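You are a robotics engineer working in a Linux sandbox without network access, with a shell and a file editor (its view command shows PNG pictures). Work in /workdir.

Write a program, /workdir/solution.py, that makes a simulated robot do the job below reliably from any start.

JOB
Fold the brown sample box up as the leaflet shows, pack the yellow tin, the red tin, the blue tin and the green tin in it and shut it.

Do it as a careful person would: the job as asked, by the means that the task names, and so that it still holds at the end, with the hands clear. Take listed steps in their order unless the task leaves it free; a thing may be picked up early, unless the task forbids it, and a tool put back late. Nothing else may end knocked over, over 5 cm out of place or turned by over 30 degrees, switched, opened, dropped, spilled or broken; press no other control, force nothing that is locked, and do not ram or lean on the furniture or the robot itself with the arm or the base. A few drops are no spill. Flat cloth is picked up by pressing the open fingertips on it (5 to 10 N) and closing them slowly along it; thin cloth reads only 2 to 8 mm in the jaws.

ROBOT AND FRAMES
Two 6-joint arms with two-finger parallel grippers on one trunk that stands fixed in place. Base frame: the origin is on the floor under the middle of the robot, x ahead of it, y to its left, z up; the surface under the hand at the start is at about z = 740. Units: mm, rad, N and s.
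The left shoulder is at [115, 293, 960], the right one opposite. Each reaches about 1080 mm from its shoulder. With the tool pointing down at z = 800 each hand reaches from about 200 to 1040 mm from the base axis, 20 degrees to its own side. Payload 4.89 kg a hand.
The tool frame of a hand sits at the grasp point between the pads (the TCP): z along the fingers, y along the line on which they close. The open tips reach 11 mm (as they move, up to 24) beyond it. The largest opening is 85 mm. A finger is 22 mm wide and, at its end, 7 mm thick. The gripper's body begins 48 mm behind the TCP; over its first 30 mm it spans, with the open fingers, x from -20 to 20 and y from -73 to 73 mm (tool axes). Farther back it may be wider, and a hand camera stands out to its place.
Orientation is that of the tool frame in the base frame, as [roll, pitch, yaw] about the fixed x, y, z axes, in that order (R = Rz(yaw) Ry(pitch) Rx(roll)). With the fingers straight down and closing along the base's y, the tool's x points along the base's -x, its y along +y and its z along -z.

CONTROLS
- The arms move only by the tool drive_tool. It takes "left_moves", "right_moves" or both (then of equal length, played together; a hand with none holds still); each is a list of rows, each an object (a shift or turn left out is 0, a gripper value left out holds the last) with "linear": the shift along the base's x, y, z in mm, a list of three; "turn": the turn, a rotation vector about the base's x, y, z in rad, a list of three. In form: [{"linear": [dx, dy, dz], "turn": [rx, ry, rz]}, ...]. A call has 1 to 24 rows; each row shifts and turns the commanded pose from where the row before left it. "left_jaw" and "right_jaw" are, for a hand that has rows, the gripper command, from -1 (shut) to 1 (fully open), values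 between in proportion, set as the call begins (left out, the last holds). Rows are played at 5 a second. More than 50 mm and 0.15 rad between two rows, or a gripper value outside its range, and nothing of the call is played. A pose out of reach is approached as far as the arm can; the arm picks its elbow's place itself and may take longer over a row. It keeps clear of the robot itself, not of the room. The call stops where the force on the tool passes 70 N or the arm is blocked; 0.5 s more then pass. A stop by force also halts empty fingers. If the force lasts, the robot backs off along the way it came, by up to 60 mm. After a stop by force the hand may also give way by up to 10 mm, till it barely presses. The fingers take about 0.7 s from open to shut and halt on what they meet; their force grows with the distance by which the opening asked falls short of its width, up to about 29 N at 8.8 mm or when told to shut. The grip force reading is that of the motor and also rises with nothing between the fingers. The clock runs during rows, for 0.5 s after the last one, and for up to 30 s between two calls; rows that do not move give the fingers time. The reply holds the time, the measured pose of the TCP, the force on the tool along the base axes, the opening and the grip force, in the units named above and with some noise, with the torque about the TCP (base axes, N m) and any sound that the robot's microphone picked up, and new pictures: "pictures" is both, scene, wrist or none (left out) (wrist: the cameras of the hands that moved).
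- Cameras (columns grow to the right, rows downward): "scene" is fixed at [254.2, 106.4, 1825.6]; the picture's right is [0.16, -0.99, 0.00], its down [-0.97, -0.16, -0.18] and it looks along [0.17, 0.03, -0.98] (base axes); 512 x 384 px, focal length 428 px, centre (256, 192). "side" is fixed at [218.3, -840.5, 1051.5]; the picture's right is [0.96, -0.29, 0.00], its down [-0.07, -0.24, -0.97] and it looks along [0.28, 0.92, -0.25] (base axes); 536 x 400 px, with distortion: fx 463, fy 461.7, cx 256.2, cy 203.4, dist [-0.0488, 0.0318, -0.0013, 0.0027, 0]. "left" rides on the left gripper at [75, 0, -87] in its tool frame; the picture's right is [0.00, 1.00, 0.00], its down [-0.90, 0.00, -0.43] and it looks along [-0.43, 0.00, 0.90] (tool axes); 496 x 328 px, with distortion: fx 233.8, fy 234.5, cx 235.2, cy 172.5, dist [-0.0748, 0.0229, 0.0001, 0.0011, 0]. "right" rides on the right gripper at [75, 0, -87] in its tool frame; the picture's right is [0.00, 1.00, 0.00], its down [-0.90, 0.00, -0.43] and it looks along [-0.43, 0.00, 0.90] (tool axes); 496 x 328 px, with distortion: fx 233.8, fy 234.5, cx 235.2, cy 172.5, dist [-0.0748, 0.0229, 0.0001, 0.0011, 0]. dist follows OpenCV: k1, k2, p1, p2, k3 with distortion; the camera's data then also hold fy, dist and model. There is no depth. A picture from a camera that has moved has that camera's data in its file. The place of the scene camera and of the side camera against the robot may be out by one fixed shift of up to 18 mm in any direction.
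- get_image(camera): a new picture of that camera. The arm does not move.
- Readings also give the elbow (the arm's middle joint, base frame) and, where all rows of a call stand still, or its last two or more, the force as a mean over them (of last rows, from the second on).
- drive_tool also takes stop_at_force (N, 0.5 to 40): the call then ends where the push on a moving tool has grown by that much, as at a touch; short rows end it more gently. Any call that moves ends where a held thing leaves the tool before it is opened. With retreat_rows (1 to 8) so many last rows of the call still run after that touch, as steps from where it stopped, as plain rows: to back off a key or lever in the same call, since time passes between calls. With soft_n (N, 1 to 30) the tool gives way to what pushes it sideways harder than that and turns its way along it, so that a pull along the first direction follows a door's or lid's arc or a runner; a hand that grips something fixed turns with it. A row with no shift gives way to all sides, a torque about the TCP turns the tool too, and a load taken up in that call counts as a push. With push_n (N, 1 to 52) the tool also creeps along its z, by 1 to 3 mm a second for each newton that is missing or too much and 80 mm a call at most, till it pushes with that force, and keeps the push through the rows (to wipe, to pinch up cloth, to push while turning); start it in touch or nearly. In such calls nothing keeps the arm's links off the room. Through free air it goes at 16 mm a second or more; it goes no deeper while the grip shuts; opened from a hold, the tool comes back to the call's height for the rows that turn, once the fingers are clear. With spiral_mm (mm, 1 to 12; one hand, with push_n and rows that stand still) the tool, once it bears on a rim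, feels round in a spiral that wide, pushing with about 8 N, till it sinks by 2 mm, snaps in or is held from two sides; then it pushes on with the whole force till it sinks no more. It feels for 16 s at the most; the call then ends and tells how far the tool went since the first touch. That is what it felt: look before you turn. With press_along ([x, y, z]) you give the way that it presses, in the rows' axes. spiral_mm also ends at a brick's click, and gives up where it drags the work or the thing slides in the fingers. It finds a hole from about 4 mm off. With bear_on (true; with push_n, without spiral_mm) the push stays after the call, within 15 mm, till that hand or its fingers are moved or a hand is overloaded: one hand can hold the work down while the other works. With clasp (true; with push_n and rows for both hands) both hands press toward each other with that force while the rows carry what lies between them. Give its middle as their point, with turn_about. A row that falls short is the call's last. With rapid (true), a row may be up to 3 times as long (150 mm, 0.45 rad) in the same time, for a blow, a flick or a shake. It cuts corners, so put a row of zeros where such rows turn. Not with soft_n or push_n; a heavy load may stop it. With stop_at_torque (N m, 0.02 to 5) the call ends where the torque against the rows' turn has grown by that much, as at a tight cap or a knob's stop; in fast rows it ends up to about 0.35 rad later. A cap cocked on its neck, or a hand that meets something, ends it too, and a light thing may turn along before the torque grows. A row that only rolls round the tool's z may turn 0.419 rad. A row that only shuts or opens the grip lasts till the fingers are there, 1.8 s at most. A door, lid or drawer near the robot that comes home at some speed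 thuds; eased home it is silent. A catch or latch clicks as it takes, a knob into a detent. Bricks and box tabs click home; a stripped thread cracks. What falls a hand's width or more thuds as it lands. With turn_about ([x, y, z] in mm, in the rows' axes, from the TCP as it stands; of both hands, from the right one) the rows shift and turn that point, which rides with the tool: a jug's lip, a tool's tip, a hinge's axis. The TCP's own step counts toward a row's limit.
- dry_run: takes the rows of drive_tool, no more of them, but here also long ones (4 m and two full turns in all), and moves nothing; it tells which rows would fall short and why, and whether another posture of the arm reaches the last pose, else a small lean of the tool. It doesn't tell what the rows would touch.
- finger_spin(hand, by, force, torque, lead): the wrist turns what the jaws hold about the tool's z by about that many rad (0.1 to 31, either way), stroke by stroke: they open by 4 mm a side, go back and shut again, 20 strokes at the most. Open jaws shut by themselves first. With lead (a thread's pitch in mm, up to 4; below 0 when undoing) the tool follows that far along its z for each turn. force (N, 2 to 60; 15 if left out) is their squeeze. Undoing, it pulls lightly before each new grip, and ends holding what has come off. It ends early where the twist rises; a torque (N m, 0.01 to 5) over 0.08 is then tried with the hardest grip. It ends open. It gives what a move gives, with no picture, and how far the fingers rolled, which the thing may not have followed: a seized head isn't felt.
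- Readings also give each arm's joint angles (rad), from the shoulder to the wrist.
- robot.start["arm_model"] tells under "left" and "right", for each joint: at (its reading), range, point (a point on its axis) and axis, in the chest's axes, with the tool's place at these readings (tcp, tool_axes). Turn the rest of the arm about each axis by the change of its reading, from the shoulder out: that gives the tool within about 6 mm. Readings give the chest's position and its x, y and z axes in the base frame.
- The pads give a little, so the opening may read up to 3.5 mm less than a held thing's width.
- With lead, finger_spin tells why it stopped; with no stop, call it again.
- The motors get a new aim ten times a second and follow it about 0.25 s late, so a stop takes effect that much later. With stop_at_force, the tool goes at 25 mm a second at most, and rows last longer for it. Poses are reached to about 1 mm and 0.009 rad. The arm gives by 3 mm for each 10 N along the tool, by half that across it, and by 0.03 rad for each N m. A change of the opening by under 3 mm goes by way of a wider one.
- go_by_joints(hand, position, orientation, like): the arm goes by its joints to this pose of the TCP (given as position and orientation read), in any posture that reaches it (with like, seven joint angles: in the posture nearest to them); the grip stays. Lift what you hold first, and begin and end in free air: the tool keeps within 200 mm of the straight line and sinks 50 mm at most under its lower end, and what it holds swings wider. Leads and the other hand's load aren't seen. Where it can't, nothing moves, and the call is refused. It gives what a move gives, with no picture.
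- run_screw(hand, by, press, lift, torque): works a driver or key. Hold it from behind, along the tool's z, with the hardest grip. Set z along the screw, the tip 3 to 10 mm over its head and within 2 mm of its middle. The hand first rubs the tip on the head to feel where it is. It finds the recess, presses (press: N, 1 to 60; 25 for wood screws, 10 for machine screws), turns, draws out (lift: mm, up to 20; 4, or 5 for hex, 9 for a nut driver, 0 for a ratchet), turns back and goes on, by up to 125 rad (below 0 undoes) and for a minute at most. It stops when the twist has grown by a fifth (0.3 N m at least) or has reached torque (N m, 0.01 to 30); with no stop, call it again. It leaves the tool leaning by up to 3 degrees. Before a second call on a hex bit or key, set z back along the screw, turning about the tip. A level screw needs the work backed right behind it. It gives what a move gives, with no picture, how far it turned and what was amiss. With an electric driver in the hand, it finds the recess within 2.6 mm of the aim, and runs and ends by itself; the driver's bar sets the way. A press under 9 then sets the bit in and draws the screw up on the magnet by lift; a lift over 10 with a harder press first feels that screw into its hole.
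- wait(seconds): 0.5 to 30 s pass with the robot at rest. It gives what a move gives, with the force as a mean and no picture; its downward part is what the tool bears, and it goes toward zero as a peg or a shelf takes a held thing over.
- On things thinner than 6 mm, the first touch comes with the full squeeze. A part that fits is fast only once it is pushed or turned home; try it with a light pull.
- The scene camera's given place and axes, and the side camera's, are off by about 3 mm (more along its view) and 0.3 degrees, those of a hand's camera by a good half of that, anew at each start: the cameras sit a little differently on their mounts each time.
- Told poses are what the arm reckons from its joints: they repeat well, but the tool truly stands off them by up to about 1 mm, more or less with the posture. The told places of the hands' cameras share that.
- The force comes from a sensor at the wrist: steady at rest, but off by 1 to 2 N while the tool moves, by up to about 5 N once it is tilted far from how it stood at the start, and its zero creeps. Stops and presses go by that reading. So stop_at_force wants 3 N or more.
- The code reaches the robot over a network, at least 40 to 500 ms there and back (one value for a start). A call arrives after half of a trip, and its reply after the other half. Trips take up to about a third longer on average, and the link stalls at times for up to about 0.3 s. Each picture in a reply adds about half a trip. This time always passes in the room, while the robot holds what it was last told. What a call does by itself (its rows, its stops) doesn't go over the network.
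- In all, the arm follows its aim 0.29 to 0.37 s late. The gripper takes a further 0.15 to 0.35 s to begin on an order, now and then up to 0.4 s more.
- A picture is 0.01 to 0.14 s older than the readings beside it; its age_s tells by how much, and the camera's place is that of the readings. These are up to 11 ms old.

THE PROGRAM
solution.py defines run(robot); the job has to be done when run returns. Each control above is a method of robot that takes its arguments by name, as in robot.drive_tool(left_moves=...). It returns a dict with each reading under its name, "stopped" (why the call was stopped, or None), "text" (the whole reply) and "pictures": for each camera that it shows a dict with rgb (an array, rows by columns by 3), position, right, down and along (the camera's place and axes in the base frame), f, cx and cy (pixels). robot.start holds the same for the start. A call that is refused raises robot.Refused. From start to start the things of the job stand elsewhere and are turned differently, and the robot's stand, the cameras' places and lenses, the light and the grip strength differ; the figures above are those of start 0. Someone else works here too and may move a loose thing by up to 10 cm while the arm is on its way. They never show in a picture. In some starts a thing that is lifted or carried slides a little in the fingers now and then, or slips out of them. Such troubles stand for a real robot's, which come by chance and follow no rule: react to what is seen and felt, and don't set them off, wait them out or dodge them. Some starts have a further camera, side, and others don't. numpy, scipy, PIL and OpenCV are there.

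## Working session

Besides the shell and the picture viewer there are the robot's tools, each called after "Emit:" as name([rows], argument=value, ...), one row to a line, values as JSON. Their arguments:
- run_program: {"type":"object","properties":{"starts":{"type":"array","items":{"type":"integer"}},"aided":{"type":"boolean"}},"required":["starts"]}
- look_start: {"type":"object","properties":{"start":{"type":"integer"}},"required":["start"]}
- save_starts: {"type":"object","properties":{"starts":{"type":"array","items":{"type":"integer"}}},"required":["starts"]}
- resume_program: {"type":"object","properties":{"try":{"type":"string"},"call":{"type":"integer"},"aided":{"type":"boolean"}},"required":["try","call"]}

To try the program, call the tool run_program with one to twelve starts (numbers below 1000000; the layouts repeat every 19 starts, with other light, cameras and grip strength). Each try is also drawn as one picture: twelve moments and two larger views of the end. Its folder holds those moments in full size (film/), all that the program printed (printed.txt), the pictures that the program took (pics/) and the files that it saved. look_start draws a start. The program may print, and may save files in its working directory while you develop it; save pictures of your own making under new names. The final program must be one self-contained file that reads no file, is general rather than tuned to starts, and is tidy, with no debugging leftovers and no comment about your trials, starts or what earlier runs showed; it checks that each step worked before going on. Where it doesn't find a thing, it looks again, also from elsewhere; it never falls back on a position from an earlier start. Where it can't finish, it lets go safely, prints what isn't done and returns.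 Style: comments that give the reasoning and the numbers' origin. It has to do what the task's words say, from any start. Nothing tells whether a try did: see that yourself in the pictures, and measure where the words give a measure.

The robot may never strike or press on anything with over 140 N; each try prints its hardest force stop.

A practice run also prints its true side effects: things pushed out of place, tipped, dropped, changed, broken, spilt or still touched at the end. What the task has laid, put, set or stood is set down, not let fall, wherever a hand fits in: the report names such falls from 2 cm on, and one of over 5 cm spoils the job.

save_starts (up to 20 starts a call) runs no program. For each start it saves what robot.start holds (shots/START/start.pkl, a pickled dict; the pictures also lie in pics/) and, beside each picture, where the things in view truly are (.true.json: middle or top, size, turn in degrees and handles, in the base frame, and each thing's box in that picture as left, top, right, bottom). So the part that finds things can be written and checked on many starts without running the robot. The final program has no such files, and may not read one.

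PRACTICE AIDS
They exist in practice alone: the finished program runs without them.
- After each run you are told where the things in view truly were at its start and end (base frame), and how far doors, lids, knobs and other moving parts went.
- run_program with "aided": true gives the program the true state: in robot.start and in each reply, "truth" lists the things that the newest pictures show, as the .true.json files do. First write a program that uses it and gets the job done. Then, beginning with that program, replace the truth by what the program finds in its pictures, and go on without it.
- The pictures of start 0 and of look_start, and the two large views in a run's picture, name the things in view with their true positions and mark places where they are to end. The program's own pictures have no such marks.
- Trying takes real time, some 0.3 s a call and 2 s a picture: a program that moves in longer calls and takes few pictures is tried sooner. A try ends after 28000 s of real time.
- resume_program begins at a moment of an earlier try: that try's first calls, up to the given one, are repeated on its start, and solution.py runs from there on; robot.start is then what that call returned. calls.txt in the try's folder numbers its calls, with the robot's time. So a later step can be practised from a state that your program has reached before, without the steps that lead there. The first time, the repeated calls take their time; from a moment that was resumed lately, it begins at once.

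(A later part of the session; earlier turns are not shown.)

```bash
cd /workdir; cat sol/d_hands.py
```

```text
# ---------------------------------------------------------------- the hands

def tool(yaw=0.0, lean=0.0):
    """Fingers down, turned by yaw, with the wrist leaning toward +Y.

    At yaw 0 the jaws close along Y and the camera is toward -X; at yaw -90 the camera is toward +Y.
    """
    return rx(-lean) @ rz(yaw) @ DOWN


def lean_and_yaw(axes):
    """The rotation vector by which tool axes lean off upright, and the yaw that is left without it."""
    across = np.cross(-UP, axes[:, 2])
    lean = across / max(np.linalg.norm(across), 1e-9) * np.arccos(np.clip(-axes[2, 2], -1, 1))
    return lean, heading((Rotation.from_rotvec(-lean).as_matrix() @ axes @ DOWN)[:, 0])


def tip_reach(width):
    """How far the fingertips reach past the TCP: they swing on 57 mm links, from 11 mm when open to 24 when shut."""
    return 24 - 57.15 + np.sqrt(57.15 ** 2 - (width / 2 - 5.5) ** 2)


class Arms:
    """Both hands and the robot's last reply. Paths and readings are in the frame self.box."""

    def __init__(self, robot):
        self.robot, self.reply, self.box = robot, robot.start, BASE
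        self.clicks = 0  # heard so far; only the inner wall's two tabs click
        self.left, self.right = Hand(self, 'left', 1), Hand(self, 'right', -1)

    def other(self, hand):
        return self.right if hand is self.left else self.left

    def drive(self, paths, step=45.0, rest=0, **options):
        """Plays each hand's poses, in rows of at most step mm, then rest still rows. Tells whether a touch ended it."""
        paths = {hand: hand.in_rows(path, step) for hand, path in paths.items()}
        count = max(len(path) for path in paths.values()) + rest
        paths = {hand: path + path[-1:] * (count - len(path)) for hand, path in paths.items()}
        for first in range(0, count, 24):
            call = {}
            for hand, path in paths.items():
                call[hand.name + '_moves'] = [hand.row_to(pose) for pose in path[first:first + 24]]
                call[hand.name + '_jaw'] = hand.jaw / 42.5 - 1
            self.note(self.robot.drive_tool(**call, **options))
            stopped = self.reply['stopped'] or ('out of reach' if 'out of reach' in self.reply['text'] else None)
            if not stopped:
                continue
            for hand in paths:
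                hand.sync()
            if 'held thing left' in stopped:  # card that both fingers touched has sprung away: go on from here
                gaps = [max(hand.rows_apart(hand.pose, path[k], step) for hand, path in paths.items())
                        for k in range(first, min(first + 24, count))]
                nearest = first + int(np.argmin(gaps))
                return self.drive({hand: path[nearest:] for hand, path in paths.items()}, step, **options)
            if 'stop_at_force' in options and 'limit' not in stopped and stopped != 'out of reach':
                return True
            raise Trouble(stopped)
        return False

    def wait(self, seconds):
        self.note(self.robot.wait(seconds=seconds))

    def note(self, reply):
        self.reply = reply
        self.clicks += reply['text'].count('click')


class Hand:
    """One arm. A point is (place of the fingertips, tool axes); a pose is the same for the TCP in the base frame."""

    def __init__(self, arms, name, side):
        self.arms, self.name, self.side = arms, name, side
        self.foot = np.array(arms.reply['arm_model'][name]['point'][0][:2])  # the arm's upright first axis
        self.jaw = self.width = min(self.read('width'), 85.0)  # the opening asked for, and the one the fingers have
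        self.zero = np.zeros(3)
        self.pressing = None  # the spot on which the hand holds the box down
        self.sync()

    def read(self, what):
        return self.arms.reply[f'{self.name}_{what}']

    def sync(self):
        """Takes the measured pose for the commanded one."""
        self.pose = np.array(self.read('position'), float), Rotation.from_euler('xyz', self.read('orientation')).as_matrix()

    def tip(self):
        along = Rotation.from_euler('xyz', self.read('orientation')).as_matrix()[:, 2]
        return self.arms.box.into(self.read('position') + along * tip_reach(self.read('width')))

    def force(self):
        return (self.read('ft_force') - self.zero) @ self.arms.box.axes

    def tare(self):
        self.zero = np.array(self.read('ft_force'))

    def reach(self, points):
        """How far base-frame points lie within the ring, 330 to 870 mm from its foot, where the upright tool works well."""
        radius = np.linalg.norm(points[..., :2] - self.foot, axis=-1)
        return np.minimum(radius - 330, 870 - radius)

    def stretch(self, tips, along):
        """How far the elbow is from straight with the fingers pointing along a way; leaning away costs much reach.

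        From the arm model: the wrist lies 265 behind the tips and 133 off the arm's plane. In that plane a link of 100,
        square to the fingers, leads to the forearm's end, which gets 817 from the shoulder (at z = 960) at the most.
        """
        wrist = tips - 265 * along - [*self.foot, 960]
        radius = np.hypot(wrist[..., 0], wrist[..., 1])
        plane = np.arctan2(wrist[..., 1], wrist[..., 0]) + self.side * np.arcsin(133 / radius)
        tilt = np.arctan2(along[0] * np.cos(plane) + along[1] * np.sin(plane), -along[2])
        return 817 - np.hypot(np.sqrt(radius ** 2 - 133 ** 2) - 100 * np.cos(tilt), wrist[..., 2] - 100 * np.sin(tilt))

    def mid_yaw(self, place):
        """The yaw at which the last joint is in the middle of its +-175 degrees; the wrist is 133 off the arm's plane."""
        out = place[:2] - self.foot
        return heading(out) + self.side * np.degrees(np.arcsin(min(133 / np.linalg.norm(out), 1)))

    def possible_yaw(self, yaw, tip):
        """The yaw nearest to the given one that the last joint allows there, with 7 degrees to spare."""
        middle = self.mid_yaw(self.arms.box.out(tip)) - self.arms.box.angle
        return middle + np.clip(wrap(yaw - middle), -168, 168)

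    @staticmethod
    def rows_apart(a, b, step):
        """How many rows lie between two poses; a row may shift by 50 mm and turn by 0.15 rad."""
        return max(np.linalg.norm(b[0] - a[0]) / step, Rotation.from_matrix(b[1] @ a[1].T).magnitude() / 0.145)

    def in_rows(self, path, step):
        poses = []
        for a, b in zip([self.pose] + path, path):
            count = max(int(np.ceil(self.rows_apart(a, b, step) - 1e-6)), 1)
            swing = Rotation.from_matrix(b[1] @ a[1].T).as_rotvec()
            poses += [(a[0] + (b[0] - a[0]) * share, Rotation.from_rotvec(swing * share).as_matrix() @ a[1])
                      for share in np.arange(1, count + 1) / count]
        return poses

    def row_to(self, pose):
        row = {'linear': np.round(pose[0] - self.pose[0], 4).tolist(),
               'turn': np.round(Rotation.from_matrix(pose[1] @ self.pose[1].T).as_rotvec(), 6).tolist()}
        self.pose = pose
        return row

    def poses(self, points, corner=(0, 0), frame=None, width=None):
        """corner is the spot of the fingertips, in the tool's x and y, that goes through the points."""
        frame = frame or self.arms.box
        return [(frame.out(tip - axes @ [*corner, tip_reach(width or self.width)]), frame.axes @ axes) for tip, axes in points]

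    def move(self, points, width=None, **options):
        if width is not None:
            self.jaw = self.width = width
        return self.arms.drive({self: self.poses(points)}, **options)

    def shift(self, x=0.0, y=0.0, z=0.0, **options):
        return self.arms.drive({self: [(self.pose[0] + self.arms.box.axes @ [x, y, z], self.pose[1])]}, **options)

    def open(self, width):
        self.jaw = self.width = width
        self.shift(rest=4)

    def pinch(self, least, most, what):
        """Shuts the jaws and checks that they hold something of the right thickness."""
        self.jaw = 0.0
        self.shift(rest=5)
        self.check_grip(least, most, what)
        self.width = self.read('width')

    def check_grip(self, least, most, what):
        if not least <= self.read('width') <= most:
            raise Trouble(f"the {self.name} hand does not hold the {what}: its jaws read {self.read('width')} mm")

    def route(self, tip, axes, over, frame=None):
        """Poses up to the height over, across and down to the point, turning the way that the last joint allows."""
        ends = []
        for place, turned in (self.pose, *self.poses([(tip, axes)], frame=frame)):
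            tip = place + turned[:, 2] * tip_reach(self.width)
            lean, yaw = lean_and_yaw(turned)
            ends.append(np.array([*tip, *lean, wrap(yaw, self.mid_yaw(place - 220 * turned[:, 2]))]))
        high = [np.array([*end[:2], max(end[2], TABLE + over), *end[3:]]) for end in ends]
        way = high[1] - high[0]
        count = 1 + int(max(np.linalg.norm(way[:3]) / 44, np.linalg.norm(way[3:] * [1, 1, 1, np.pi / 180]) / 0.14))
        stations = list(np.linspace(*high, count + 1)) + ends[1:]
        points = [(s[:3] - BASE.origin, Rotation.from_rotvec(s[3:6]).as_matrix() @ tool(s[6])) for s in stations]
        return self.poses(points, frame=BASE)

    def travel(self, tip, axes, over, width=None, frame=None):
        self.lift_off()
        if width is not None:
            self.jaw = self.width = width
        self.arms.drive({self: self.route(tip, axes, over, frame)}, rest=1)
        self.sync()

    def rise(self, height):
        """Straight up from the work. The tool comes upright on the way, or it might get out of reach."""
        self.lift_off()
        x, y, z = self.tip()
        self.move([(np.array([x, y, max(z, height)]), tool(lean_and_yaw(self.pose[1])[1] - self.arms.box.angle))], step=20)

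    def touch(self, depth, what, step=1.5):
        """Comes down slowly till the fingers, or what they hold, bear on something."""
        self.tare()
        if not self.shift(z=-depth, step=step, stop_at_force=5):
            raise Trouble(f'the {self.name} hand does not feel the {what}')

    def press(self, spot, force):
        """Keeps pressing on what lies just under the fingers."""
        self.touch(18, 'card')
        self.pressing = spot
        self.shift(rest=3, push_n=force, bear_on=True, press_along=[0, 0, -1])
        self.sync()

    def lift_off(self):
        """Ends a press. The commanded pose lies some 10 mm under the measured one then, by the arm's give."""
        if self.pressing:
            self.pressing = None
            self.shift(z=24, step=8, rest=1)
            self.sync()


class Flap:
    """A panel that lies flat on the mat and is folded up by the narrow side of the fingertips.

    crease is the point of the crease where the work is done, out the direction to the free edge.
    """

    def __init__(self, hand, crease, out, length, axes):
        self.hand, self.length, self.axes = hand, length, axes
        self.crease, self.out = np.array([*crease, 0.0]), np.array([*out, 0.0])

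    def point(self, u, z):
        """The fingers' side (11 from their middle) at u from the crease."""
        return self.crease + self.out * (11 + u) + z * UP, self.axes

    def round_crease(self, radius, angle):
        """The fingers' corner against the panel's underside, which is half the card's thickness off the crease."""
        return self.point(radius * cos(angle) + CARD / 2 * sin(angle), radius * sin(angle) + CARD / 2 * (1 - cos(angle)))

    def push(self):
        return self.hand.force() @ self.out

    def pry(self, start, angle):
        """Lifts the free edge from the start angle by friction: the fingers press on it toward the crease and swing up."""
        hand = self.hand
        start = start if start > 6 else 0
        hand.move([self.point(self.length + 8, z) for z in (12, 6, 4)], step=25, rest=2)
        hand.tare()
        if not hand.shift(z=-8, step=0.6, stop_at_force=3):
            raise Trouble('no mat beside the edge to be lifted')
        self.crease[2] = hand.tip()[2]
        if self.crease[2] > 2.2:
            raise Trouble('the fingers came down on the card, not beside it')
        hand.shift(z=1)
        # The tips skim 0.3 over the mat: pressed on it they would stick. A fresh crease takes 4 N at the edge,
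        # and the fingers' friction is about 0.5, so they must press with over 8 N. The arm gives 0.4 mm a newton.
        edge = self.length * cos(start)
        u = edge - 3
        hand.move([self.point(self.length + 4, 0.3), self.point(u, 0.3)], step=3, rest=2)
        while self.push() < 10.5:
            u -= max(0.8, (12 - self.push()) / 2.5)
            if u < edge - 15:
                raise Trouble('the edge to be lifted is not there')
            hand.move([self.point(u, 0.3)], rest=2)
        edge = (hand.tip() - self.crease) @ self.out - 11
        radius, self.length = min(u, edge - 4.5) / cos(start), edge / cos(start)

        def swing(angles):
            """Tells whether the edge still bears on the fingers."""
            arc = [self.round_crease(radius, a) for a in angles]
            hand.move([(tip - radius * sin(start) * UP, axes) for tip, axes in arc], rest=2)
            return np.linalg.norm(hand.force()) > 2.5

        reached = start + 28
        lifted = swing(start + np.array([2, 6, 12, 20, 28]))
        if lifted and angle > reached + 8:
            lifted, reached = swing(np.linspace(reached + 8, angle, 4)), angle
        clear = self.length + 6
        way_back = [self.point(clear * cos(a), clear * sin(a)) for a in np.linspace(reached, 10, 4)]
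        hand.move(way_back + [self.point(clear, 3)], step=15)
        if not lifted:
            raise Trouble('the edge slipped off the fingers')

    def fold(self, angle, radius, seconds, along):
        """Goes under the lifted panel, along mm farther in Y, pushes it over to the angle and holds it there."""
        self.crease[1] += along
        length = self.length
        self.hand.move([self.point(length + 6, 3)], step=25)
        self.hand.move([self.point(length * u, z) for u, z in ((0.88, 3), (0.72, 0.3 * length), (0.5, 0.48 * length))], step=6)
        self.hand.move([self.round_crease(radius, a) for a in [*range(90, angle, 10), angle]], step=8)
        self.hand.arms.wait(seconds)
        self.hand.move([self.round_crease(radius, a) for a in range(angle - 10, 99, -15)] + [self.point(5, length + 20)], step=14)
```

```bash
cd /workdir; sed -n 1,420p sol/e_job.py
```

```text
# ---------------------------------------------------------------- the job

class Stage:
    """What a part of the job needs of the box's place, in the box frame.

    spots are (X, Y, free radius) on the mat; left and right are the (X, Y) over which those wrists work.
    leaning are the (hand, fingertips, tool axes) at which a tool leans farthest from its arm.
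    """

    def __init__(self, angles, spots, left, right, leaning=()):
        self.angles, self.spots, self.work, self.leaning = angles, spots, {'left': left, 'right': right}, leaning

    def margin(self, job, places, angle):
        """By how many mm the tightest need is met, with the box's origin at each of the places."""
        def at(x, y, z=0):
            return places + rz(angle) @ [x, y, z]

        margins = [job.mat.room(at(x, y)) - radius for x, y, radius in self.spots]
        margins += [hand.reach(at(x, y)) for hand in job.hands for x, y in self.work[hand.name]]
        for name, tip, axes in self.leaning:  # 15 is kept in hand, as the box may come to rest 12 off its goal
            margins.append(getattr(job, name).stretch(at(*tip), rz(angle) @ axes[:, 2]) - 15)
        return np.min(margins, 0)

    def best_frame(self, job):
        """The box's present frame if that will do, else a near one with room to spare."""
        here = job.box.origin
        if self.angles[0] - 2 <= job.box.angle <= self.angles[-1] + 2 and self.margin(job, here, job.box.angle) > 3:
            return job.box
        places = np.mgrid[330:680:5, -400:100:5, TABLE:TABLE + 1].reshape(3, -1).T
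        scores = np.array([np.minimum(self.margin(job, places, a), 25) - 0.02 * np.linalg.norm(places - here, axis=1)
                           for a in self.angles])
        a, k = np.unravel_index(scores.argmax(), scores.shape)
        return Frame(*places[k, :2], self.angles[a])


FROM_AFAR = turn([0, 1, 0], 45) @ tool(90)  # the right hand's wrist leans out over the far side

# The fingers come down some 20 beyond each free edge, and lie low in front of the front wall to roll it.
FRONT_STAGE = Stage((-10, -5, 0, 5, 10),
                    [(s * x, y, r) for s in (1, -1) for x, y, r in
                     [(150, 0, 25), (132, 126, 10), (0, 195, 25), (40, 250, 10), (121, -223, 5), (66, -285, 5)]],
                    left=[(-150, -25), (87, 118), (-87, 118), (0, 195), (87, 0)], right=[(150, 25), (47, 0), (0, -225)],
                    leaning=[('left', (0, 108, 28), tool(0, -52)), ('right', (110, 40, 90), FROM_AFAR)])
# Turned a little to the left, the box keeps the right wrist out of line with its elbow when the tool lies level.
BACK_STAGE = Stage((5, 10),
                   [(s * x, y, r) for s in (1, -1) for x, y, r in
                    [(86, 69, 20), (0, 110, 10), (140, -183, 25), (0, -305, 25), (40, -390, 5)]] + [(165, -183, 10)],
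                   left=[(-140, -183), (-60, -183), (48, 65), (-48, 65), (0, 270)],
                   right=[(-87, -113), (140, -183), (0, -330), (0, 65)])

FRONT_WALL = 65.5  # Y of the middle of the finished front wall, which is 9.5 thick
SLOTS = [(32, -28), (-32, -28), (32, 22), (-32, 22)]  # for the tins: clear of where the wings and the flap come down
TIN_GRIP = 34, 44  # what the jaws read on a tin, which is 40 across


class Job(Arms):
    def __init__(self, robot):
        super().__init__(robot)
        self.hands = (self.left, self.right)
        self.folds, self.tipped = dict.fromkeys(PANELS, 0.0), False  # the card's state, as last seen
        self.mounts = {}  # how far each camera sits off its told place
        self.mat = None
        self.first = 1  # the sign of X of the side that is folded first
        self.packed = set()

    # ------------------------------------------------------------ looking

    def picture(self, camera):
        return Picture(self.robot.get_image(camera=camera)['pictures'][camera], camera, self.mounts.get(camera, (0, 0, 0)))

    def survey(self):
        """Finds the blank, the cameras' true places and the free part of the mat."""
        pictures = self.search()
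        # Seen from opposite sides, a camera's error moves the blank opposite ways, so both can be worked out.
        close = []
        for hand in self.hands:
            for yaw in (-90 * hand.side, 90 * hand.side):
                hand.travel(self.box.out([0, -56, 0]) * [1, 1, 0] + [0, -30 * sin(yaw), 190], tool(yaw), 190, 85, BASE)
                close.append(self.picture(hand.name))
            self.stand_by(hand, away=400)
        fits = [self.fit([picture]) for picture in close]
        self.box = fits[-1].frame
        if max(fit.frame.gap(self.box) for fit in fits) > 14:
            raise Trouble('the blank was moved while it was being measured')
        fit = Fit(close, self.box, {}, cameras=('left', 'right'))
        if not fit.good(self.box):
            raise Trouble('the blank is not seen clearly')
        self.box, self.mounts = fit.frame, fit.mounts
        scene = self.picture('scene')
        self.mounts['scene'] = scene.axes @ (self.box.origin - self.fit([scene]).frame.origin)
        pictures = [Picture(p.data, p.name, self.mounts[p.name]) for p in [scene] + pictures + close]
        self.mat = Mat(pictures, self.box, card_shape({}))
        self.first = max((1, -1), key=self.ease_of_side)

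    def ease_of_side(self, s):
        """The first side is folded where the blank lies: there must be mat beside it, within a hand's reach."""
        edge = self.box.out([s * 150, 0, 0])
        return min(self.mat.room(edge), max(hand.reach(edge) for hand in self.hands) / 2)

    def search(self):
        """Seeks the box all over the bench and at any turn, with the hands aside. Gives the pictures taken."""
        aside = zip(self.hands, (280, -520))
        self.drive({hand: hand.route(np.array([470, y, 300]), tool(), 300, BASE) for hand, y in aside}, rest=1)
        pictures = [self.picture(camera) for camera in ('scene', 'left', 'right')]
        shape = card_shape(self.folds, self.tipped)
        for picture in pictures:
            frame = search_box(picture, shape, Frame(480, -150, 0), np.array([260, 420]), np.arange(0, 360, 4))
            fit = Fit([picture], frame, self.folds, self.tipped)
            if fit.hits > 40 and fit.share > 0.55:
                self.box = fit.frame
                return pictures
        raise Trouble('the box is not to be seen')

    def fit(self, pictures, creases=()):
        """The best fit of the box where it was, or up to 120 mm from there, and lying either way."""
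        fits = []
        for tipped in [self.tipped] + [not self.tipped] * int(self.folds['back wall'] > 15 and not self.packed):
            found = search_box(pictures[0], card_shape(self.folds, tipped), self.box, 120, np.arange(-30, 31, 3))
            for frame in (self.box, found):
                folds = dict(self.folds)
                for name in creases:
                    folds[name] = search_fold(pictures, frame, folds, tipped, name)
                fits.append(Fit(pictures, frame, folds, tipped, creases))
        return max(fits, key=lambda fit: fit.hits * fit.share * (1.2 if fit is fits[0] else 1))

    def look(self, hand, *creases):
        """Finds the box and the named creases' angles with a hand's camera. Tells how far the box was off."""
        pictures = [self.picture(hand.name)]
        fit = self.fit(pictures, creases)
        if not fit.good(self.box):
            hand.shift(z=120, rest=2)
            pictures.insert(0, self.picture(hand.name))
            hand.shift(z=-120)
            fit = self.fit(pictures, creases)
        if not fit.good(self.box):
            raise Lost('the box is not seen where it was')
        gap = fit.frame.gap(self.box)
        self.box, self.folds, self.tipped = fit.frame, fit.folds, fit.tipped
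        return gap

    def view(self, hand, *creases):
        """Looks at the box from the hand's own end, where the other hand and the raised panels hide least."""
        toward = self.toward(hand)
        y, z = {1: (-110, 190), -1: (-270, 150)}[toward] if self.tipped else (85 * toward, max(130, self.over()))
        hand.travel(np.array([0, y, z]), tool(-90 * toward), self.over())
        return self.look(hand, *creases)

    # ------------------------------------------------------------ getting about

    def toward(self, hand):
        """1 if the box's front is toward the hand's arm, else -1."""
        return hand.side * (1 if abs(self.box.angle) < 90 else -1)

    def over(self):
        """A height at which the fingertips clear the card."""
        return max(80, max(corners[:, 2].max() for corners in card_shape(self.folds, self.tipped)) + 30)

    def stand_by(self, *hands, away=250):
        for hand in hands:
            hand.lift_off()
        height = max(150, self.over())
        self.drive({hand: hand.route(np.array([470, self.box.y + hand.side * away, height]), tool(-90 * hand.side), height, BASE)
                    for hand in hands})

    def let_go(self):
        """Frees both hands from whatever they were doing and takes them out of the way."""
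        for hand in self.hands:
            if not hand.pressing:
                hand.sync()
                if hand.jaw == 0 and hand.read('width') > TIN_GRIP[0]:  # a tin is set down first
                    hand.shift(z=8 - hand.tip()[2], step=4, stop_at_force=6)
                if hand.jaw < 8:
                    hand.open(min(hand.read('width') + 14, 85))
        for hand in sorted(self.hands, key=lambda hand: bool(hand.pressing)):  # the worker may lean over the holder
            hand.rise(self.over())
            self.stand_by(hand, away=400)

    def hold(self, holder, spot, axes, *creases):
        """Holds the card to the mat at a spot, while the other hand's camera tells where it lies."""
        worker = self.other(holder)
        if holder.pressing == spot and f'{holder.name}_still pressing with' in self.reply:
            return
        self.stand_by(*self.hands)
        for _ in range(3):
            holder.travel(np.array([*spot, 70]), axes, self.over(), width=25)
            if self.view(worker, *creases) < 25:
                break
            self.stand_by(worker)
        holder.move([(np.array([*spot, 20]), axes)], step=25, rest=2)
        holder.press(spot, 30)  # on the mat (friction 0.35) this holds well against the 10 N of prying
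        if self.look(worker, *creases) > 15:
            raise Trouble('the box was moved as the hand came down')

    def take_wall(self, hand, spot, axes, least, most):
        """Pinches a standing wall from above."""
        for _ in range(3):
            hand.travel(np.array([*spot, max(110, self.over())]), axes, self.over(), width=36)
            if self.look(hand) < 25:
                break
        hand.move([(np.array([*spot, z]), axes) for z in (62, 16)], step=25)
        hand.pinch(least, most, 'wall')

    def place_box(self, stage, spot, yaw, least, most):
        """Takes the box by a standing wall to a place that suits the stage."""
        for _ in range(3):
            goal = stage.best_frame(self)
            if goal.gap(self.box) < 12:
                return
            swing = wrap(goal.angle - self.box.angle)
            grip = np.array([*spot, 16])

            def ease(choice):
                hand, yaw = choice
                start, end = self.box.out(grip), goal.out(grip)
                first = wrap(yaw + self.box.angle, hand.mid_yaw(start))
                return min(hand.reach(start), hand.reach(end), 3 * (170 - abs(first - hand.mid_yaw(start))),
                           3 * (170 - abs(first + swing - hand.mid_yaw(end))))

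            hand, grip_yaw = max([(hand, y) for hand in self.hands for y in (yaw, yaw + 180)], key=ease)
            # A small turn is made with the card gliding on the mat. A big one needs more room than there is between
            # the leaflet and the robot's bench, so it is made above them, over the widest part of the mat.
            aloft = abs(swing) > 60
            self.stand_by(*self.hands, away=450 if aloft else 280 + abs(goal.y - self.box.y))
            self.take_wall(hand, spot, tool(grip_yaw), least, most)
            middle = np.array([0, -56, 0])
            start, end = (np.array([*frame.out(middle)[:2], self.box.angle + a]) for frame, a in ((self.box, 0), (goal, swing)))
            legs = [start] + [np.array([*self.mat.widest, a]) for a in (start[2], end[2]) if aloft] + [end]
            frames = [Frame(*step).shifted(*-middle[:2]) for a, b in zip(legs, legs[1:])
                      for step in np.linspace(a, b, 2 + int(abs(b[2] - a[2]) / 6))]
            lift = 190 if aloft else 3
            path = [hand.poses([(grip + lift * UP, tool(grip_yaw))], frame=frame)[0] for frame in frames]
            try:
                self.drive({hand: path}, step=20)
                self.box = goal
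            finally:
                hand.shift(z=-lift, step=12, rest=2)
            hand.open(36)
            hand.shift(z=self.over() + 20, step=30, rest=1)
            self.look(hand)
        raise Trouble('the box does not get to a place with room to fold it')

    # ------------------------------------------------------------ folding

    def fold_side(self, s):
        """Leaflet step 2. Card springs back by some 55 degrees, less the longer it is held."""
        side = 'side', s
        worker = max(self.hands, key=lambda hand: hand.reach(self.box.out([s * 150, 0, 0])))
        holder = self.other(worker)
        toward = self.toward(holder)
        self.hold(holder, (-20 * s, 42 * toward), tool(-90 * toward, 45 * toward), side)
        yaw = 90 - 90 * s  # the camera toward the box's middle, away from the shoulders, if the last joint allows
        if abs(wrap(worker.possible_yaw(yaw, [s * 120, 0, 0]) - yaw)) > 1:
            yaw += 180
        flap = Flap(worker, (s * 86.5, 25 * toward), (s, 0), 48, tool(yaw))
        worker.travel(*flap.point(56, 40), self.over(), width=30)
        if self.folds[side] < 24:
            flap.pry(self.folds[side], 62)
        self.folds[side] = 84
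        flap.fold(148, 33, 10, -30 * toward)  # any farther and the ears, lying on the flat walls, would be bent back
        self.folds.update({('front ear', s): -3, ('back ear', s): -3})
        self.view(worker, side)
        if self.folds[side] < 80:  # on a side that leans out, the ear stands in the inner wall's way
            raise Trouble('the side does not stand upright')

    def fold_ear(self, hand, end, s):
        """Pinches an ear near its tip and rolls it round its upright crease, far enough past square to stay there."""
        ear = ('front ear' if end > 0 else 'back ear'), s
        radius = 52 if end > 0 else 47  # 8 short of the ear's tip
        start = self.folds[ear] if self.folds[ear] > 20 else 0

        def point(angle, z=16, out=0):
            return (np.array([s * (87.5 + out - radius * sin(angle)), end * (66 + radius * cos(angle)), z]),
                    tool(s * end * (angle - 90)))

        hand.travel(*point(start, 65, 5), self.over(), width=40)
        hand.move([point(start, 16, 5)], step=25)
        hand.jaw = hand.width = 0.0
        hand.move([point(start, 16, 5), point(start)], rest=4)
        hand.check_grip(1, 7, 'ear')
        self.folds[ear] = 86  # where it springs back to from 163
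        hand.move([point(a) for a in np.arange(163, start, -8)[::-1]], rest=10)
        hand.check_grip(1, 7, 'ear')
        hand.move([point(a) for a in np.linspace(155, 86, 10)])
        hand.open(20)
        self.view(hand, ear)
        if self.folds[ear] < 65:
            raise Trouble('the ear does not stay in')

    def fold_front_ear(self, s):
        """Leaflet step 3."""
        self.hold(self.right, (0, -40), tool(90, -45), ('front ear', s))
        self.fold_ear(self.left, 1, s)

    def raise_front_wall(self):
        """Leaflet step 4. A push would only bend the inner wall, so that is pinched and carries the front wall up."""
        hand = self.left
        self.hold(self.right, (0, -40), tool(90, -45), 'front wall')
        if self.folds['front wall'] > 30:
            return
        flap = Flap(hand, (0, 121), (0, 1), 49, tool(-90))
        hand.travel(*flap.point(57, 40), self.over(), width=10)
        flap.pry(self.folds['inner wall'], 50)  # leaves the edge some 12 mm over the mat

        def point(wall, inner, out=0, up=0):
            """22 along the inner wall, for the front wall's and the inner wall's slopes."""
            return (np.array([0, 69 + flap.length - 49 + 52 * cos(wall) + 22 * cos(inner) + out,
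                              2.2 + 52 * sin(wall) + 22 * sin(inner) + up]), tool(0, 90 - inner))

        hand.shift(z=50)
        hand.move([point(0, 45, 32, 50)], width=30)
        hand.move([point(0, 45, 32), point(0, 45)], step=15)
        hand.pinch(1, 7, 'inner wall')
        self.folds.update({'front wall': 44, 'wall top': 6, 'inner wall': 11})
        hand.move([point(a, 45 + 0.65 * a) for a in range(5, 90, 6)], step=10, rest=4)
        hand.move([point(a, a + 18) for a in range(80, 45, -8)], step=10)
        hand.move([point(48, 66)] * 3 + [point(48, 66, 18, 42)], width=40, step=20)
        self.view(hand, 'front wall')
        if self.folds['front wall'] < 30:
            raise Trouble('the front wall does not stay up')

    def crease_wall_top(self):
        """Leaflet step 5 needs two creases that lie 7 apart. Left to itself the inner one would take most of the bend,
        and the outer one would spring the tabs out again. So the outer one is made first, with the inner one between the pads.
        """
        hand = self.left
        self.hold(self.right, (0, -40), tool(90, -45), 'front wall')

        def point(wall, bend, out=3):
            """out from the outer crease, for the front wall's slope and the bend there."""
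            return (np.array([0, 69 + 48.4 * cos(wall) + out * cos(wall + bend),
                              CARD / 2 + 48.4 * sin(wall) + out * sin(wall + bend)]), tool(0, 90 - wall - bend))

        wall, bend = self.folds['front wall'], self.folds['wall top'] + self.folds['inner wall']
        hand.travel(*point(wall, bend, 75), self.over(), width=26)
        hand.move([point(wall, bend)], step=20)
        hand.pinch(1, 7, 'inner wall')
        self.folds.update({'wall top': 52, 'inner wall': 14})
        hand.move([point(*station) for station in np.linspace((wall, bend), (30, 112), 14)])
        self.wait(5)
        hand.move([point(*station) for station in np.linspace((30, 112), (wall, 60), 8)])
        hand.open(26)
        hand.move([point(wall, 64, 75)], step=25)
        self.view(hand, 'wall top')
        if self.folds['wall top'] < 35:
            raise Trouble('the wall top is not creased')

    def roll_inner_wall(self):
        """Leaflet step 5. One finger backs the front wall; the other rolls the inner wall over the ears and down."""
        hand = self.left
        self.hold(self.right, (0, -40), tool(90, -45), 'front wall', 'inner wall')
        if self.clicks >= 2 and self.folds['front wall'] > 80:
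            return
        self.clicks = 0

        def go(jaw, stations, **options):
            """A station is Y and z of the outer fingertip, the tool's lean and the opening that the jaws will have."""
            hand.jaw = hand.width = jaw
            self.drive({hand: [hand.poses([(np.array([0, y, z]), tool(0, lean))], (0, width / 2), width=width)[0]
                               for y, z, lean, width in stations]}, **options)

        hand.travel(np.array([0, 170, 120]), tool(0, 35), self.over(), width=60)
        go(60, [(190, 50, 60, 60)])
        go(60, [(165, 14, 60, 60), (120, 14, 60, 60), (85, 26, 60, 60), (70, 33, 60, 60), (70, 33, 58, 46)], step=8)
        go(46, [(70, 33, 58, 46), (70, 33, 52, 46), (70, 33, 46, 34)], rest=2)
        go(34, [(70, 32, lean, 34) for lean in (44, 37, 30, 23)], step=6, rest=2)
        go(34, [(70, 30, lean, 34) for lean in (15, 7, 0)] + [(70, 22, 0, 34)], step=6, rest=2)
        go(24, [(70, 20, 0, 26), (70, 15, 0, 24)], rest=3)
        self.folds.update({'front wall': 47, 'wall top': 35, 'inner wall': 62})  # where it springs to if it does not latch
        # The tabs drag on the floor on their way to the slots. Rising as they squeeze, the fingers take the load off them.
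        for _ in range(4):
            hand.move([(np.array([0, FRONT_WALL, z]), tool()) for z in (13, 13, 14, 15, 16, 17, 18, 19)], width=0, rest=2)
            if hand.read('width') < 11.5:
                break
            hand.open(24)
        try:
            hand.check_grip(7, 11.5, 'doubled front wall')
            self.latch_tabs()
        except Trouble:
            hand.open(85)  # the walls spring apart, and would cling between half-open jaws
            raise
        self.folds.update({'front wall': 90, 'wall top': 88, 'inner wall': 92})
        for s in (1, -1):
            self.folds.update({('side', s): 90, ('front ear', s): 90})
        hand.shift(z=60, step=25)
        self.view(hand)

    def latch_tabs(self):
        """The left hand keeps the tabs over their slots, with a grip that lets them slide; the right presses them home."""
        presser = self.right
        self.left.jaw = 6.5
        self.left.move([(np.array([0, FRONT_WALL, 15]), tool())], rest=2)
        presser.lift_off()
        presser.move([(np.array([0, -80, 90]), tool(90, -45))], width=0)
        presser.move([(np.array(tip), FROM_AFAR) for tip in ((110, -40, 90), (100, 64, 90), (56, 64, 76))], step=30, rest=1)
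        presser.touch(24, 'top of the front wall')
        presser.shift(z=-4, step=2, rest=2)
        while self.clicks < 2 and presser.force()[2] < 50 and presser.tip()[2] > 49:  # the finished wall is 50 high
            presser.shift(z=-2, rest=2)
        if self.clicks >= 2:  # the tabs click 1 mm deep in their slots; free of the grip, they sink the rest of the way
            self.left.open(30)
            presser.shift(z=-np.clip((30 - presser.force()[2]) / 3.3, 0, 6), step=2, rest=3)
        presser.move([(np.array([x, y, 90]), FROM_AFAR) for x, y in ((70, 64), (110, 40), (110, -80))], step=30)
        self.stand_by(presser)
        if self.clicks < 2:
            raise Trouble('the tabs have not clicked into their slots')

    def fold_back_ear(self, s):
        """Leaflet step 6. The left hand holds the front wall at the corner that is out of the right hand's way."""
        self.stand_by(self.right)
        self.take_wall(self.left, (-48 * s, FRONT_WALL), tool(), 7, 12)
        self.view(self.right, ('back ear', s))
        self.fold_ear(self.right, -1, s)
        self.left.open(30)
        self.left.shift(z=70, step=30)

    def wall_point(self, angle, up=0):
        """The grip on the front wall with the floor tipped up by the angle."""
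        return BACK_CREASE + rx(angle) @ [0, 69 + FRONT_WALL, 14.7 + up], tool(0, -angle)
```

```bash
cd /workdir; sed -n 420,700p sol/e_job.py
```

```text
        return BACK_CREASE + rx(angle) @ [0, 69 + FRONT_WALL, 14.7 + up], tool(0, -angle)

    def fold_back_wall(self):
        """Leaflet step 7. Tipping the tray upright creases the back wall while the mat keeps the lid straight."""
        hand = self.right
        self.stand_by(*self.hands, away=300)
        self.take_wall(hand, (0, FRONT_WALL), tool(), 7, 12)
        hand.move([self.wall_point(a) for a in np.linspace(5, 93, 16)], rest=10)
        hand.check_grip(7, 12, 'front wall')
        # The crease springs back to about 36 degrees. Let go there, the box stays on its lid, ready for the wings.
        hand.move([self.wall_point(a) for a in np.linspace(85, 36, 8)], rest=1)
        self.folds['back wall'], self.tipped = 36, True
        hand.open(34)
        hand.move([self.wall_point(36, 70)], step=25)
        self.stand_by(hand)
        self.view(self.left, 'back wall')
        if not self.tipped or self.folds['back wall'] < 22:
            raise Trouble('the back wall is not creased')

    def hold_lid(self, holder, crease):
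        if holder is self.left:  # leaning less, to stay over the tipped tray
            self.hold(holder, (0, -160), tool(90, 30), crease)
        else:
            self.hold(holder, (40, -200), tool(90, -45), crease)

    def fold_wing(self, s):
        """Leaflet step 8. A wing has to lean in a little, or it would land on the side as the lid shuts."""
        wing = 'wing', s
        worker = self.right if s > 0 else self.left
        self.hold_lid(self.other(worker), wing)
        yaw = worker.possible_yaw(180, [s * 100, -190, 0])  # the camera on the far side, clear of the other arm
        flap = Flap(worker, (s * 82, -183), (s, 0), 39.5, tool(yaw))
        if s < 0:  # high over the near wing the wrist would meet the right upper arm, so it comes down beside the tray
            worker.travel(np.array([-141, -110, 62]), flap.axes, self.over(), width=10)
        worker.travel(*flap.point(48, 40), 62 if s < 0 else self.over(), width=10)
        if self.folds[wing] < 24:
            flap.pry(self.folds[wing], 62)
        self.folds[wing] = 97
        flap.fold(180, 29, 2, -20 if s > 0 else 0)
        self.view(worker, wing)
        if self.folds[wing] < 88:
            raise Trouble('the wing does not stay in')

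    def fold_flap(self):
        """Leaflet step 9. Only the flap's spring against the front wall keeps the lid shut, so it is not overbent."""
        self.hold_lid(self.left, 'flap')
        flap = Flap(self.right, (0, -245), (0, -1), 40, tool(90))
        self.right.travel(*flap.point(48, 40), self.over(), width=10)
        if self.folds['flap'] < 24:
            flap.pry(self.folds['flap'], 62)
        self.folds['flap'] = 60
        flap.fold(114, 29, 0.5, 0)
        self.view(self.right, 'flap')
        if self.folds['flap'] < 45:
            raise Trouble('the flap does not stay in')

    def right_tray(self):
        """Sets the tray down on its floor again, with the hand that tipped it: the left one would have to lean too far."""
        hand = self.right
        self.stand_by(*self.hands, away=330)
        self.view(self.left, 'back wall')
        if self.tipped:
            angle = self.folds['back wall']
            self.stand_by(self.left, away=330)
            hand.travel(*self.wall_point(angle, 75), self.over() + 20, width=36)
            hand.move([self.wall_point(angle, 5)], step=25)
            hand.jaw = hand.width = 0.0
            hand.move([self.wall_point(a) for a in np.linspace(angle, 0, 7)], rest=2)
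            hand.check_grip(7, 12, 'front wall')
            self.tipped = False
            hand.open(30)
            self.stand_by(hand, away=330)
            self.view(self.left)
        if self.tipped:
            raise Trouble('the tray does not stay on its floor')

    # ------------------------------------------------------------ packing

    def tins_in(self, picture, middle, half):
        """The places of the tins that the picture shows near middle. Chance patterns in wood or cloth stay under 0.7."""
        found = {colour: find_tin(picture, colour, middle, half) for colour in TIN_HUES}
        return {colour: place for colour, (score, place) in found.items() if score > 0.7}

    def seek_tin(self, colour):
        """Where a tin is. Each place of the left hand gives its camera a new view and frees more of the scene camera's."""
        for y in (None, 400, 200, 0):
            if y is not None:
                self.left.travel(np.array([450, y, 260]), tool(-90), 260, frame=BASE)
            for camera in ('scene',) if y is None else ('left', 'scene'):
                tins = self.tins_in(self.picture(camera), np.array([480, -50]), np.array([320, 520]))
                if colour in tins:
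                    return tins[colour]
        raise Trouble(f'the {colour} tin is not to be seen')

    def tin_grip(self, place, others):
        """The tool's axes and lean for a tin: clear of other tins and the tray's walls, and leaning out near the arm's foot."""
        out = place[:2] - self.left.foot
        lean = np.degrees(np.arcsin(np.clip((350 - np.linalg.norm(out)) / 260, 0, 0.4)))  # the wrist is 260 from the tips

        def room(yaw):
            """Up to the 16 that a finger needs round its middle."""
            fingers = [place + side * rz(yaw)[:, 1] for side in (-34, 34)]
            return min([np.linalg.norm(finger - other) - 20 for finger in fingers for other in others]
                       + [abs(max(np.abs(self.box.into(finger)[:2]) - [86, 65])) - 3 for finger in fingers] + [16])

        yaw = max(heading(out) + np.array([0, -15, 15, -30, 30, -45, 45, -60, 60, -75, 75, -90]), key=room)
        return rz(yaw - self.box.angle + 90) @ tool(-90, -lean), lean

    def tin_miss(self, colour, spot, top=TIN_TOP):
        """The way from a tin to the spot where it should be; infinite if the left hand's camera does not see it there.

        With so little to choose from, a weaker match will do than in a search.
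        """
        score, place = find_tin(self.picture('left'), colour, self.box.out([*spot, 0]), 50, top)
        return spot - self.box.into(place)[:2] if score > 0.6 else np.full(2, np.inf)

    def take_tin(self, colour):
        """Grips a tin, looking again at each stage of the way. Gives the fingertips' height and the tool's lean."""
        hand = self.left
        place, others = self.seek_tin(colour), []
        for _ in range(5):
            hand.travel(self.box.into(place) + 100 * UP, self.tin_grip(place, others)[0], self.over(), width=56)
            tins = self.tins_in(self.picture('left'), place, 150)
            place, expected, others = tins.pop(colour, place), place, list(tins.values())
            if np.linalg.norm(place - expected) > 25:
                continue
            # Just over the tin, the hand shades its lid from the lamp's glare.
            at, (axes, lean) = self.box.into(place), self.tin_grip(place, others)
            hand.move([(at + z * UP, axes) for z in (66, 34)], step=25, rest=2)
            miss = self.tin_miss(colour, at[:2])
            if np.linalg.norm(miss) < 6:  # the jaws have 8 to spare on each side
                break
            place = self.box.out(at - [*miss, 0]) if np.isfinite(miss).all() else self.seek_tin(colour)
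        else:
            raise Trouble(f'the {colour} tin does not stay in one place')
        low = 11 + 11 * sin(lean)  # the tips' lower corner stays 4 over the tray when the jaws have shut
        if hand.move([(at + low * UP, axes)], step=5, stop_at_force=8) and hand.tip()[2] > low + 5:
            raise Trouble(f'the fingers came down on something beside the {colour} tin')
        hand.pinch(*TIN_GRIP, f'{colour} tin')
        return low, lean

    def set_tin_down(self, colour, slot, low):
        """A tin that has slid in the fingers comes down off its place, or on a neighbour, which is 20 high."""
        hand = self.left
        for _ in range(3):
            hand.touch(42, "box's floor", step=2)
            hand.check_grip(*TIN_GRIP, f'{colour} tin')
            perched = hand.tip()[2] > low + 12
            miss = np.nan_to_num(self.tin_miss(colour, slot, TIN_TOP + 20 * perched), posinf=0)
            if np.linalg.norm(miss) < 4 and not perched:
                return
            hand.shift(z=6)
            hand.shift(*miss, step=5, rest=2)
        raise Trouble(f'the {colour} tin does not come down in its place')

    def pack_tin(self, colour, slot):
        hand = self.left
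        low, lean = self.take_tin(colour)
        axes, height = tool(-90, -lean), low + 58  # the tin's bottom clears the walls by 10
        hand.travel(np.array([slot[0], 60, height]), axes, height)
        hand.check_grip(*TIN_GRIP, f'{colour} tin')
        self.look(hand)
        hand.move([(np.array([*slot, z]), axes) for z in (height, low + 28)], step=20, rest=2)
        self.set_tin_down(colour, slot, low)
        hand.open(50)
        hand.shift(z=25, rest=2)
        if np.linalg.norm(self.tin_miss(colour, slot)) > 12:
            raise Trouble(f'the {colour} tin does not stand in its place in the box')
        self.packed.add(colour)

    # ------------------------------------------------------------ shutting

    def shut_lid(self):
        """Leaflet step 10. The right hand's open jaws take back wall and lid round together; the left tucks the flap in."""
        front, back = self.left, self.right
        self.stand_by(back, away=330)
        self.view(front)
        leaning = tool(-90, 45)
        front.travel(np.array([0, FRONT_WALL - 7.8, 68]), leaning, 110, width=60)
        front.press('front wall', 22)

        def upper(place, pitch=35):
            return back.poses([(place, tool(0, pitch - 90))], (0, 42.5))[0]

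        def lid_at(slope):
            """The upper fingertip stays 80 from the lid's crease, or it would drag the box along.

            Once the lower one, 85 away, meets the upright back wall, the hand tilts so that it stays there.
            """
            tip = rx(slope) @ [0, 80, CARD / 2]
            return upper(BACK_CREASE + 48 * UP + tip, max(35, np.degrees(np.arcsin((tip[1] + 1.8) / 85))))

        def tuck(y, z):
            """The fingertips' upper corner. It stays over 10 above the flap's edge, which would catch on it."""
            return front.poses([(np.array([0, y, z]), leaning)], (-11, 0))[0]

        back.travel(np.array([0, -284, 135]), tool(0, -55), self.over(), width=85)
        self.drive({back: [upper(np.array([0, -240, 95]))]})
        sweep = (30, 165), (37, 160), (45, 155), (55, 148), (65, 142), (75, 136), (85, 130), (90, 128)
        self.drive({back: [upper(BACK_CREASE + rx(-a) @ [0, -r, -CARD / 2]) for a, r in sweep]}, step=12, rest=2)
        self.drive({back: [lid_at(slope) for slope in range(84, 41, -6)]}, step=10, rest=2)
        self.folds.update({'back wall': 90, 'lid': 90, 'flap': 88})
        front.lift_off()
        front.move([(np.array([0, 115, 75]), leaning)])
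        # Under a slope of 20 the flap's edge would no longer swing in over the front wall.
        self.drive({back: [lid_at(slope) for slope in (36, 30, 25)]}, rest=2)
        self.drive({front: [tuck(100, 100), tuck(72, 92), tuck(60, 84), tuck(52, 79)]}, step=8, rest=2)
        self.drive({back: [lid_at(slope) for slope in (22, 20, 18, 16, 13)],
                    front: [tuck(52, 76), tuck(53, 74), tuck(54, 72), tuck(55, 70), tuck(57, 68)]}, rest=2)
        self.drive({front: [tuck(110, 90)]})
        self.drive({back: [lid_at(slope) for slope in (9, 6, 3, 1, 0.3)]}, rest=3)
        back.shift(y=-70, z=110)
        self.stand_by(front)
        # Seen from behind, a gaping lid shows against the mat beyond the box. Only its last 5 degrees are
        # hidden by the front wall's outline, so a shut lid reads between 175 and 180.
        back.travel(np.array([0, -70, 130]), tool(90, -20), 150)
        self.look(back, 'lid', 'back wall')
        if self.folds['back wall'] + self.folds['lid'] < 170:
            raise Trouble('the lid is not shut')

    # ------------------------------------------------------------ the whole

    def steps(self):
        yield 'find the blank', self.survey
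        yield 'fold the first side up', lambda: self.fold_side(self.first)
        yield 'make room for the front', lambda: self.place_box(FRONT_STAGE, (88 * self.first, -30), 90, 1, 7)
        yield 'fold the second side up', lambda: self.fold_side(-self.first)
        yield 'fold the near front ear in', lambda: self.fold_front_ear(-1)
        yield 'fold the far front ear in', lambda: self.fold_front_ear(1)
        yield 'fold the front wall up', self.raise_front_wall
        yield 'crease the wall top', self.crease_wall_top
        yield 'roll the inner wall over', self.roll_inner_wall
        yield 'make room for the back', lambda: self.place_box(BACK_STAGE, (0, FRONT_WALL), 0, 7, 12)
        yield 'fold the far back ear in', lambda: self.fold_back_ear(1)
        yield 'fold the near back ear in', lambda: self.fold_back_ear(-1)
        yield 'fold the back wall up', self.fold_back_wall
        yield 'fold the near wing in', lambda: self.fold_wing(-1)
        yield 'fold the far wing in', lambda: self.fold_wing(1)
        yield 'fold the flap in', self.fold_flap
        yield 'set the tray down', self.right_tray
        for colour, slot in zip(TIN_HUES, SLOTS):
            yield f'pack the {colour} tin', lambda: self.pack_tin(colour, slot)
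        yield 'shut the lid', self.shut_lid
        yield 'take the hands clear', lambda: self.stand_by(*self.hands, away=300)

    def attempt(self, name, step):
        """Every step begins by looking, so after a trouble it can simply be begun again."""
        for _ in range(4):
            try:
                step()
                return True
            except (Trouble, self.robot.Refused) as trouble:
                print(f'Trying to {name}: {trouble}')
                try:
                    self.let_go()
                    if isinstance(trouble, Lost):
                        self.search()
                except (Trouble, self.robot.Refused) as trouble:
                    print(f'Letting go: {trouble}')
        return False


def run(robot):
    job = Job(robot)
    steps = job.steps()
    for name, step in steps:
        if not job.attempt(name, step):
            print('Not done: ' + '; '.join([name] + [later for later, _ in steps][:-1]) + '.')
            return
    print('The box is folded, packed and shut.')
```

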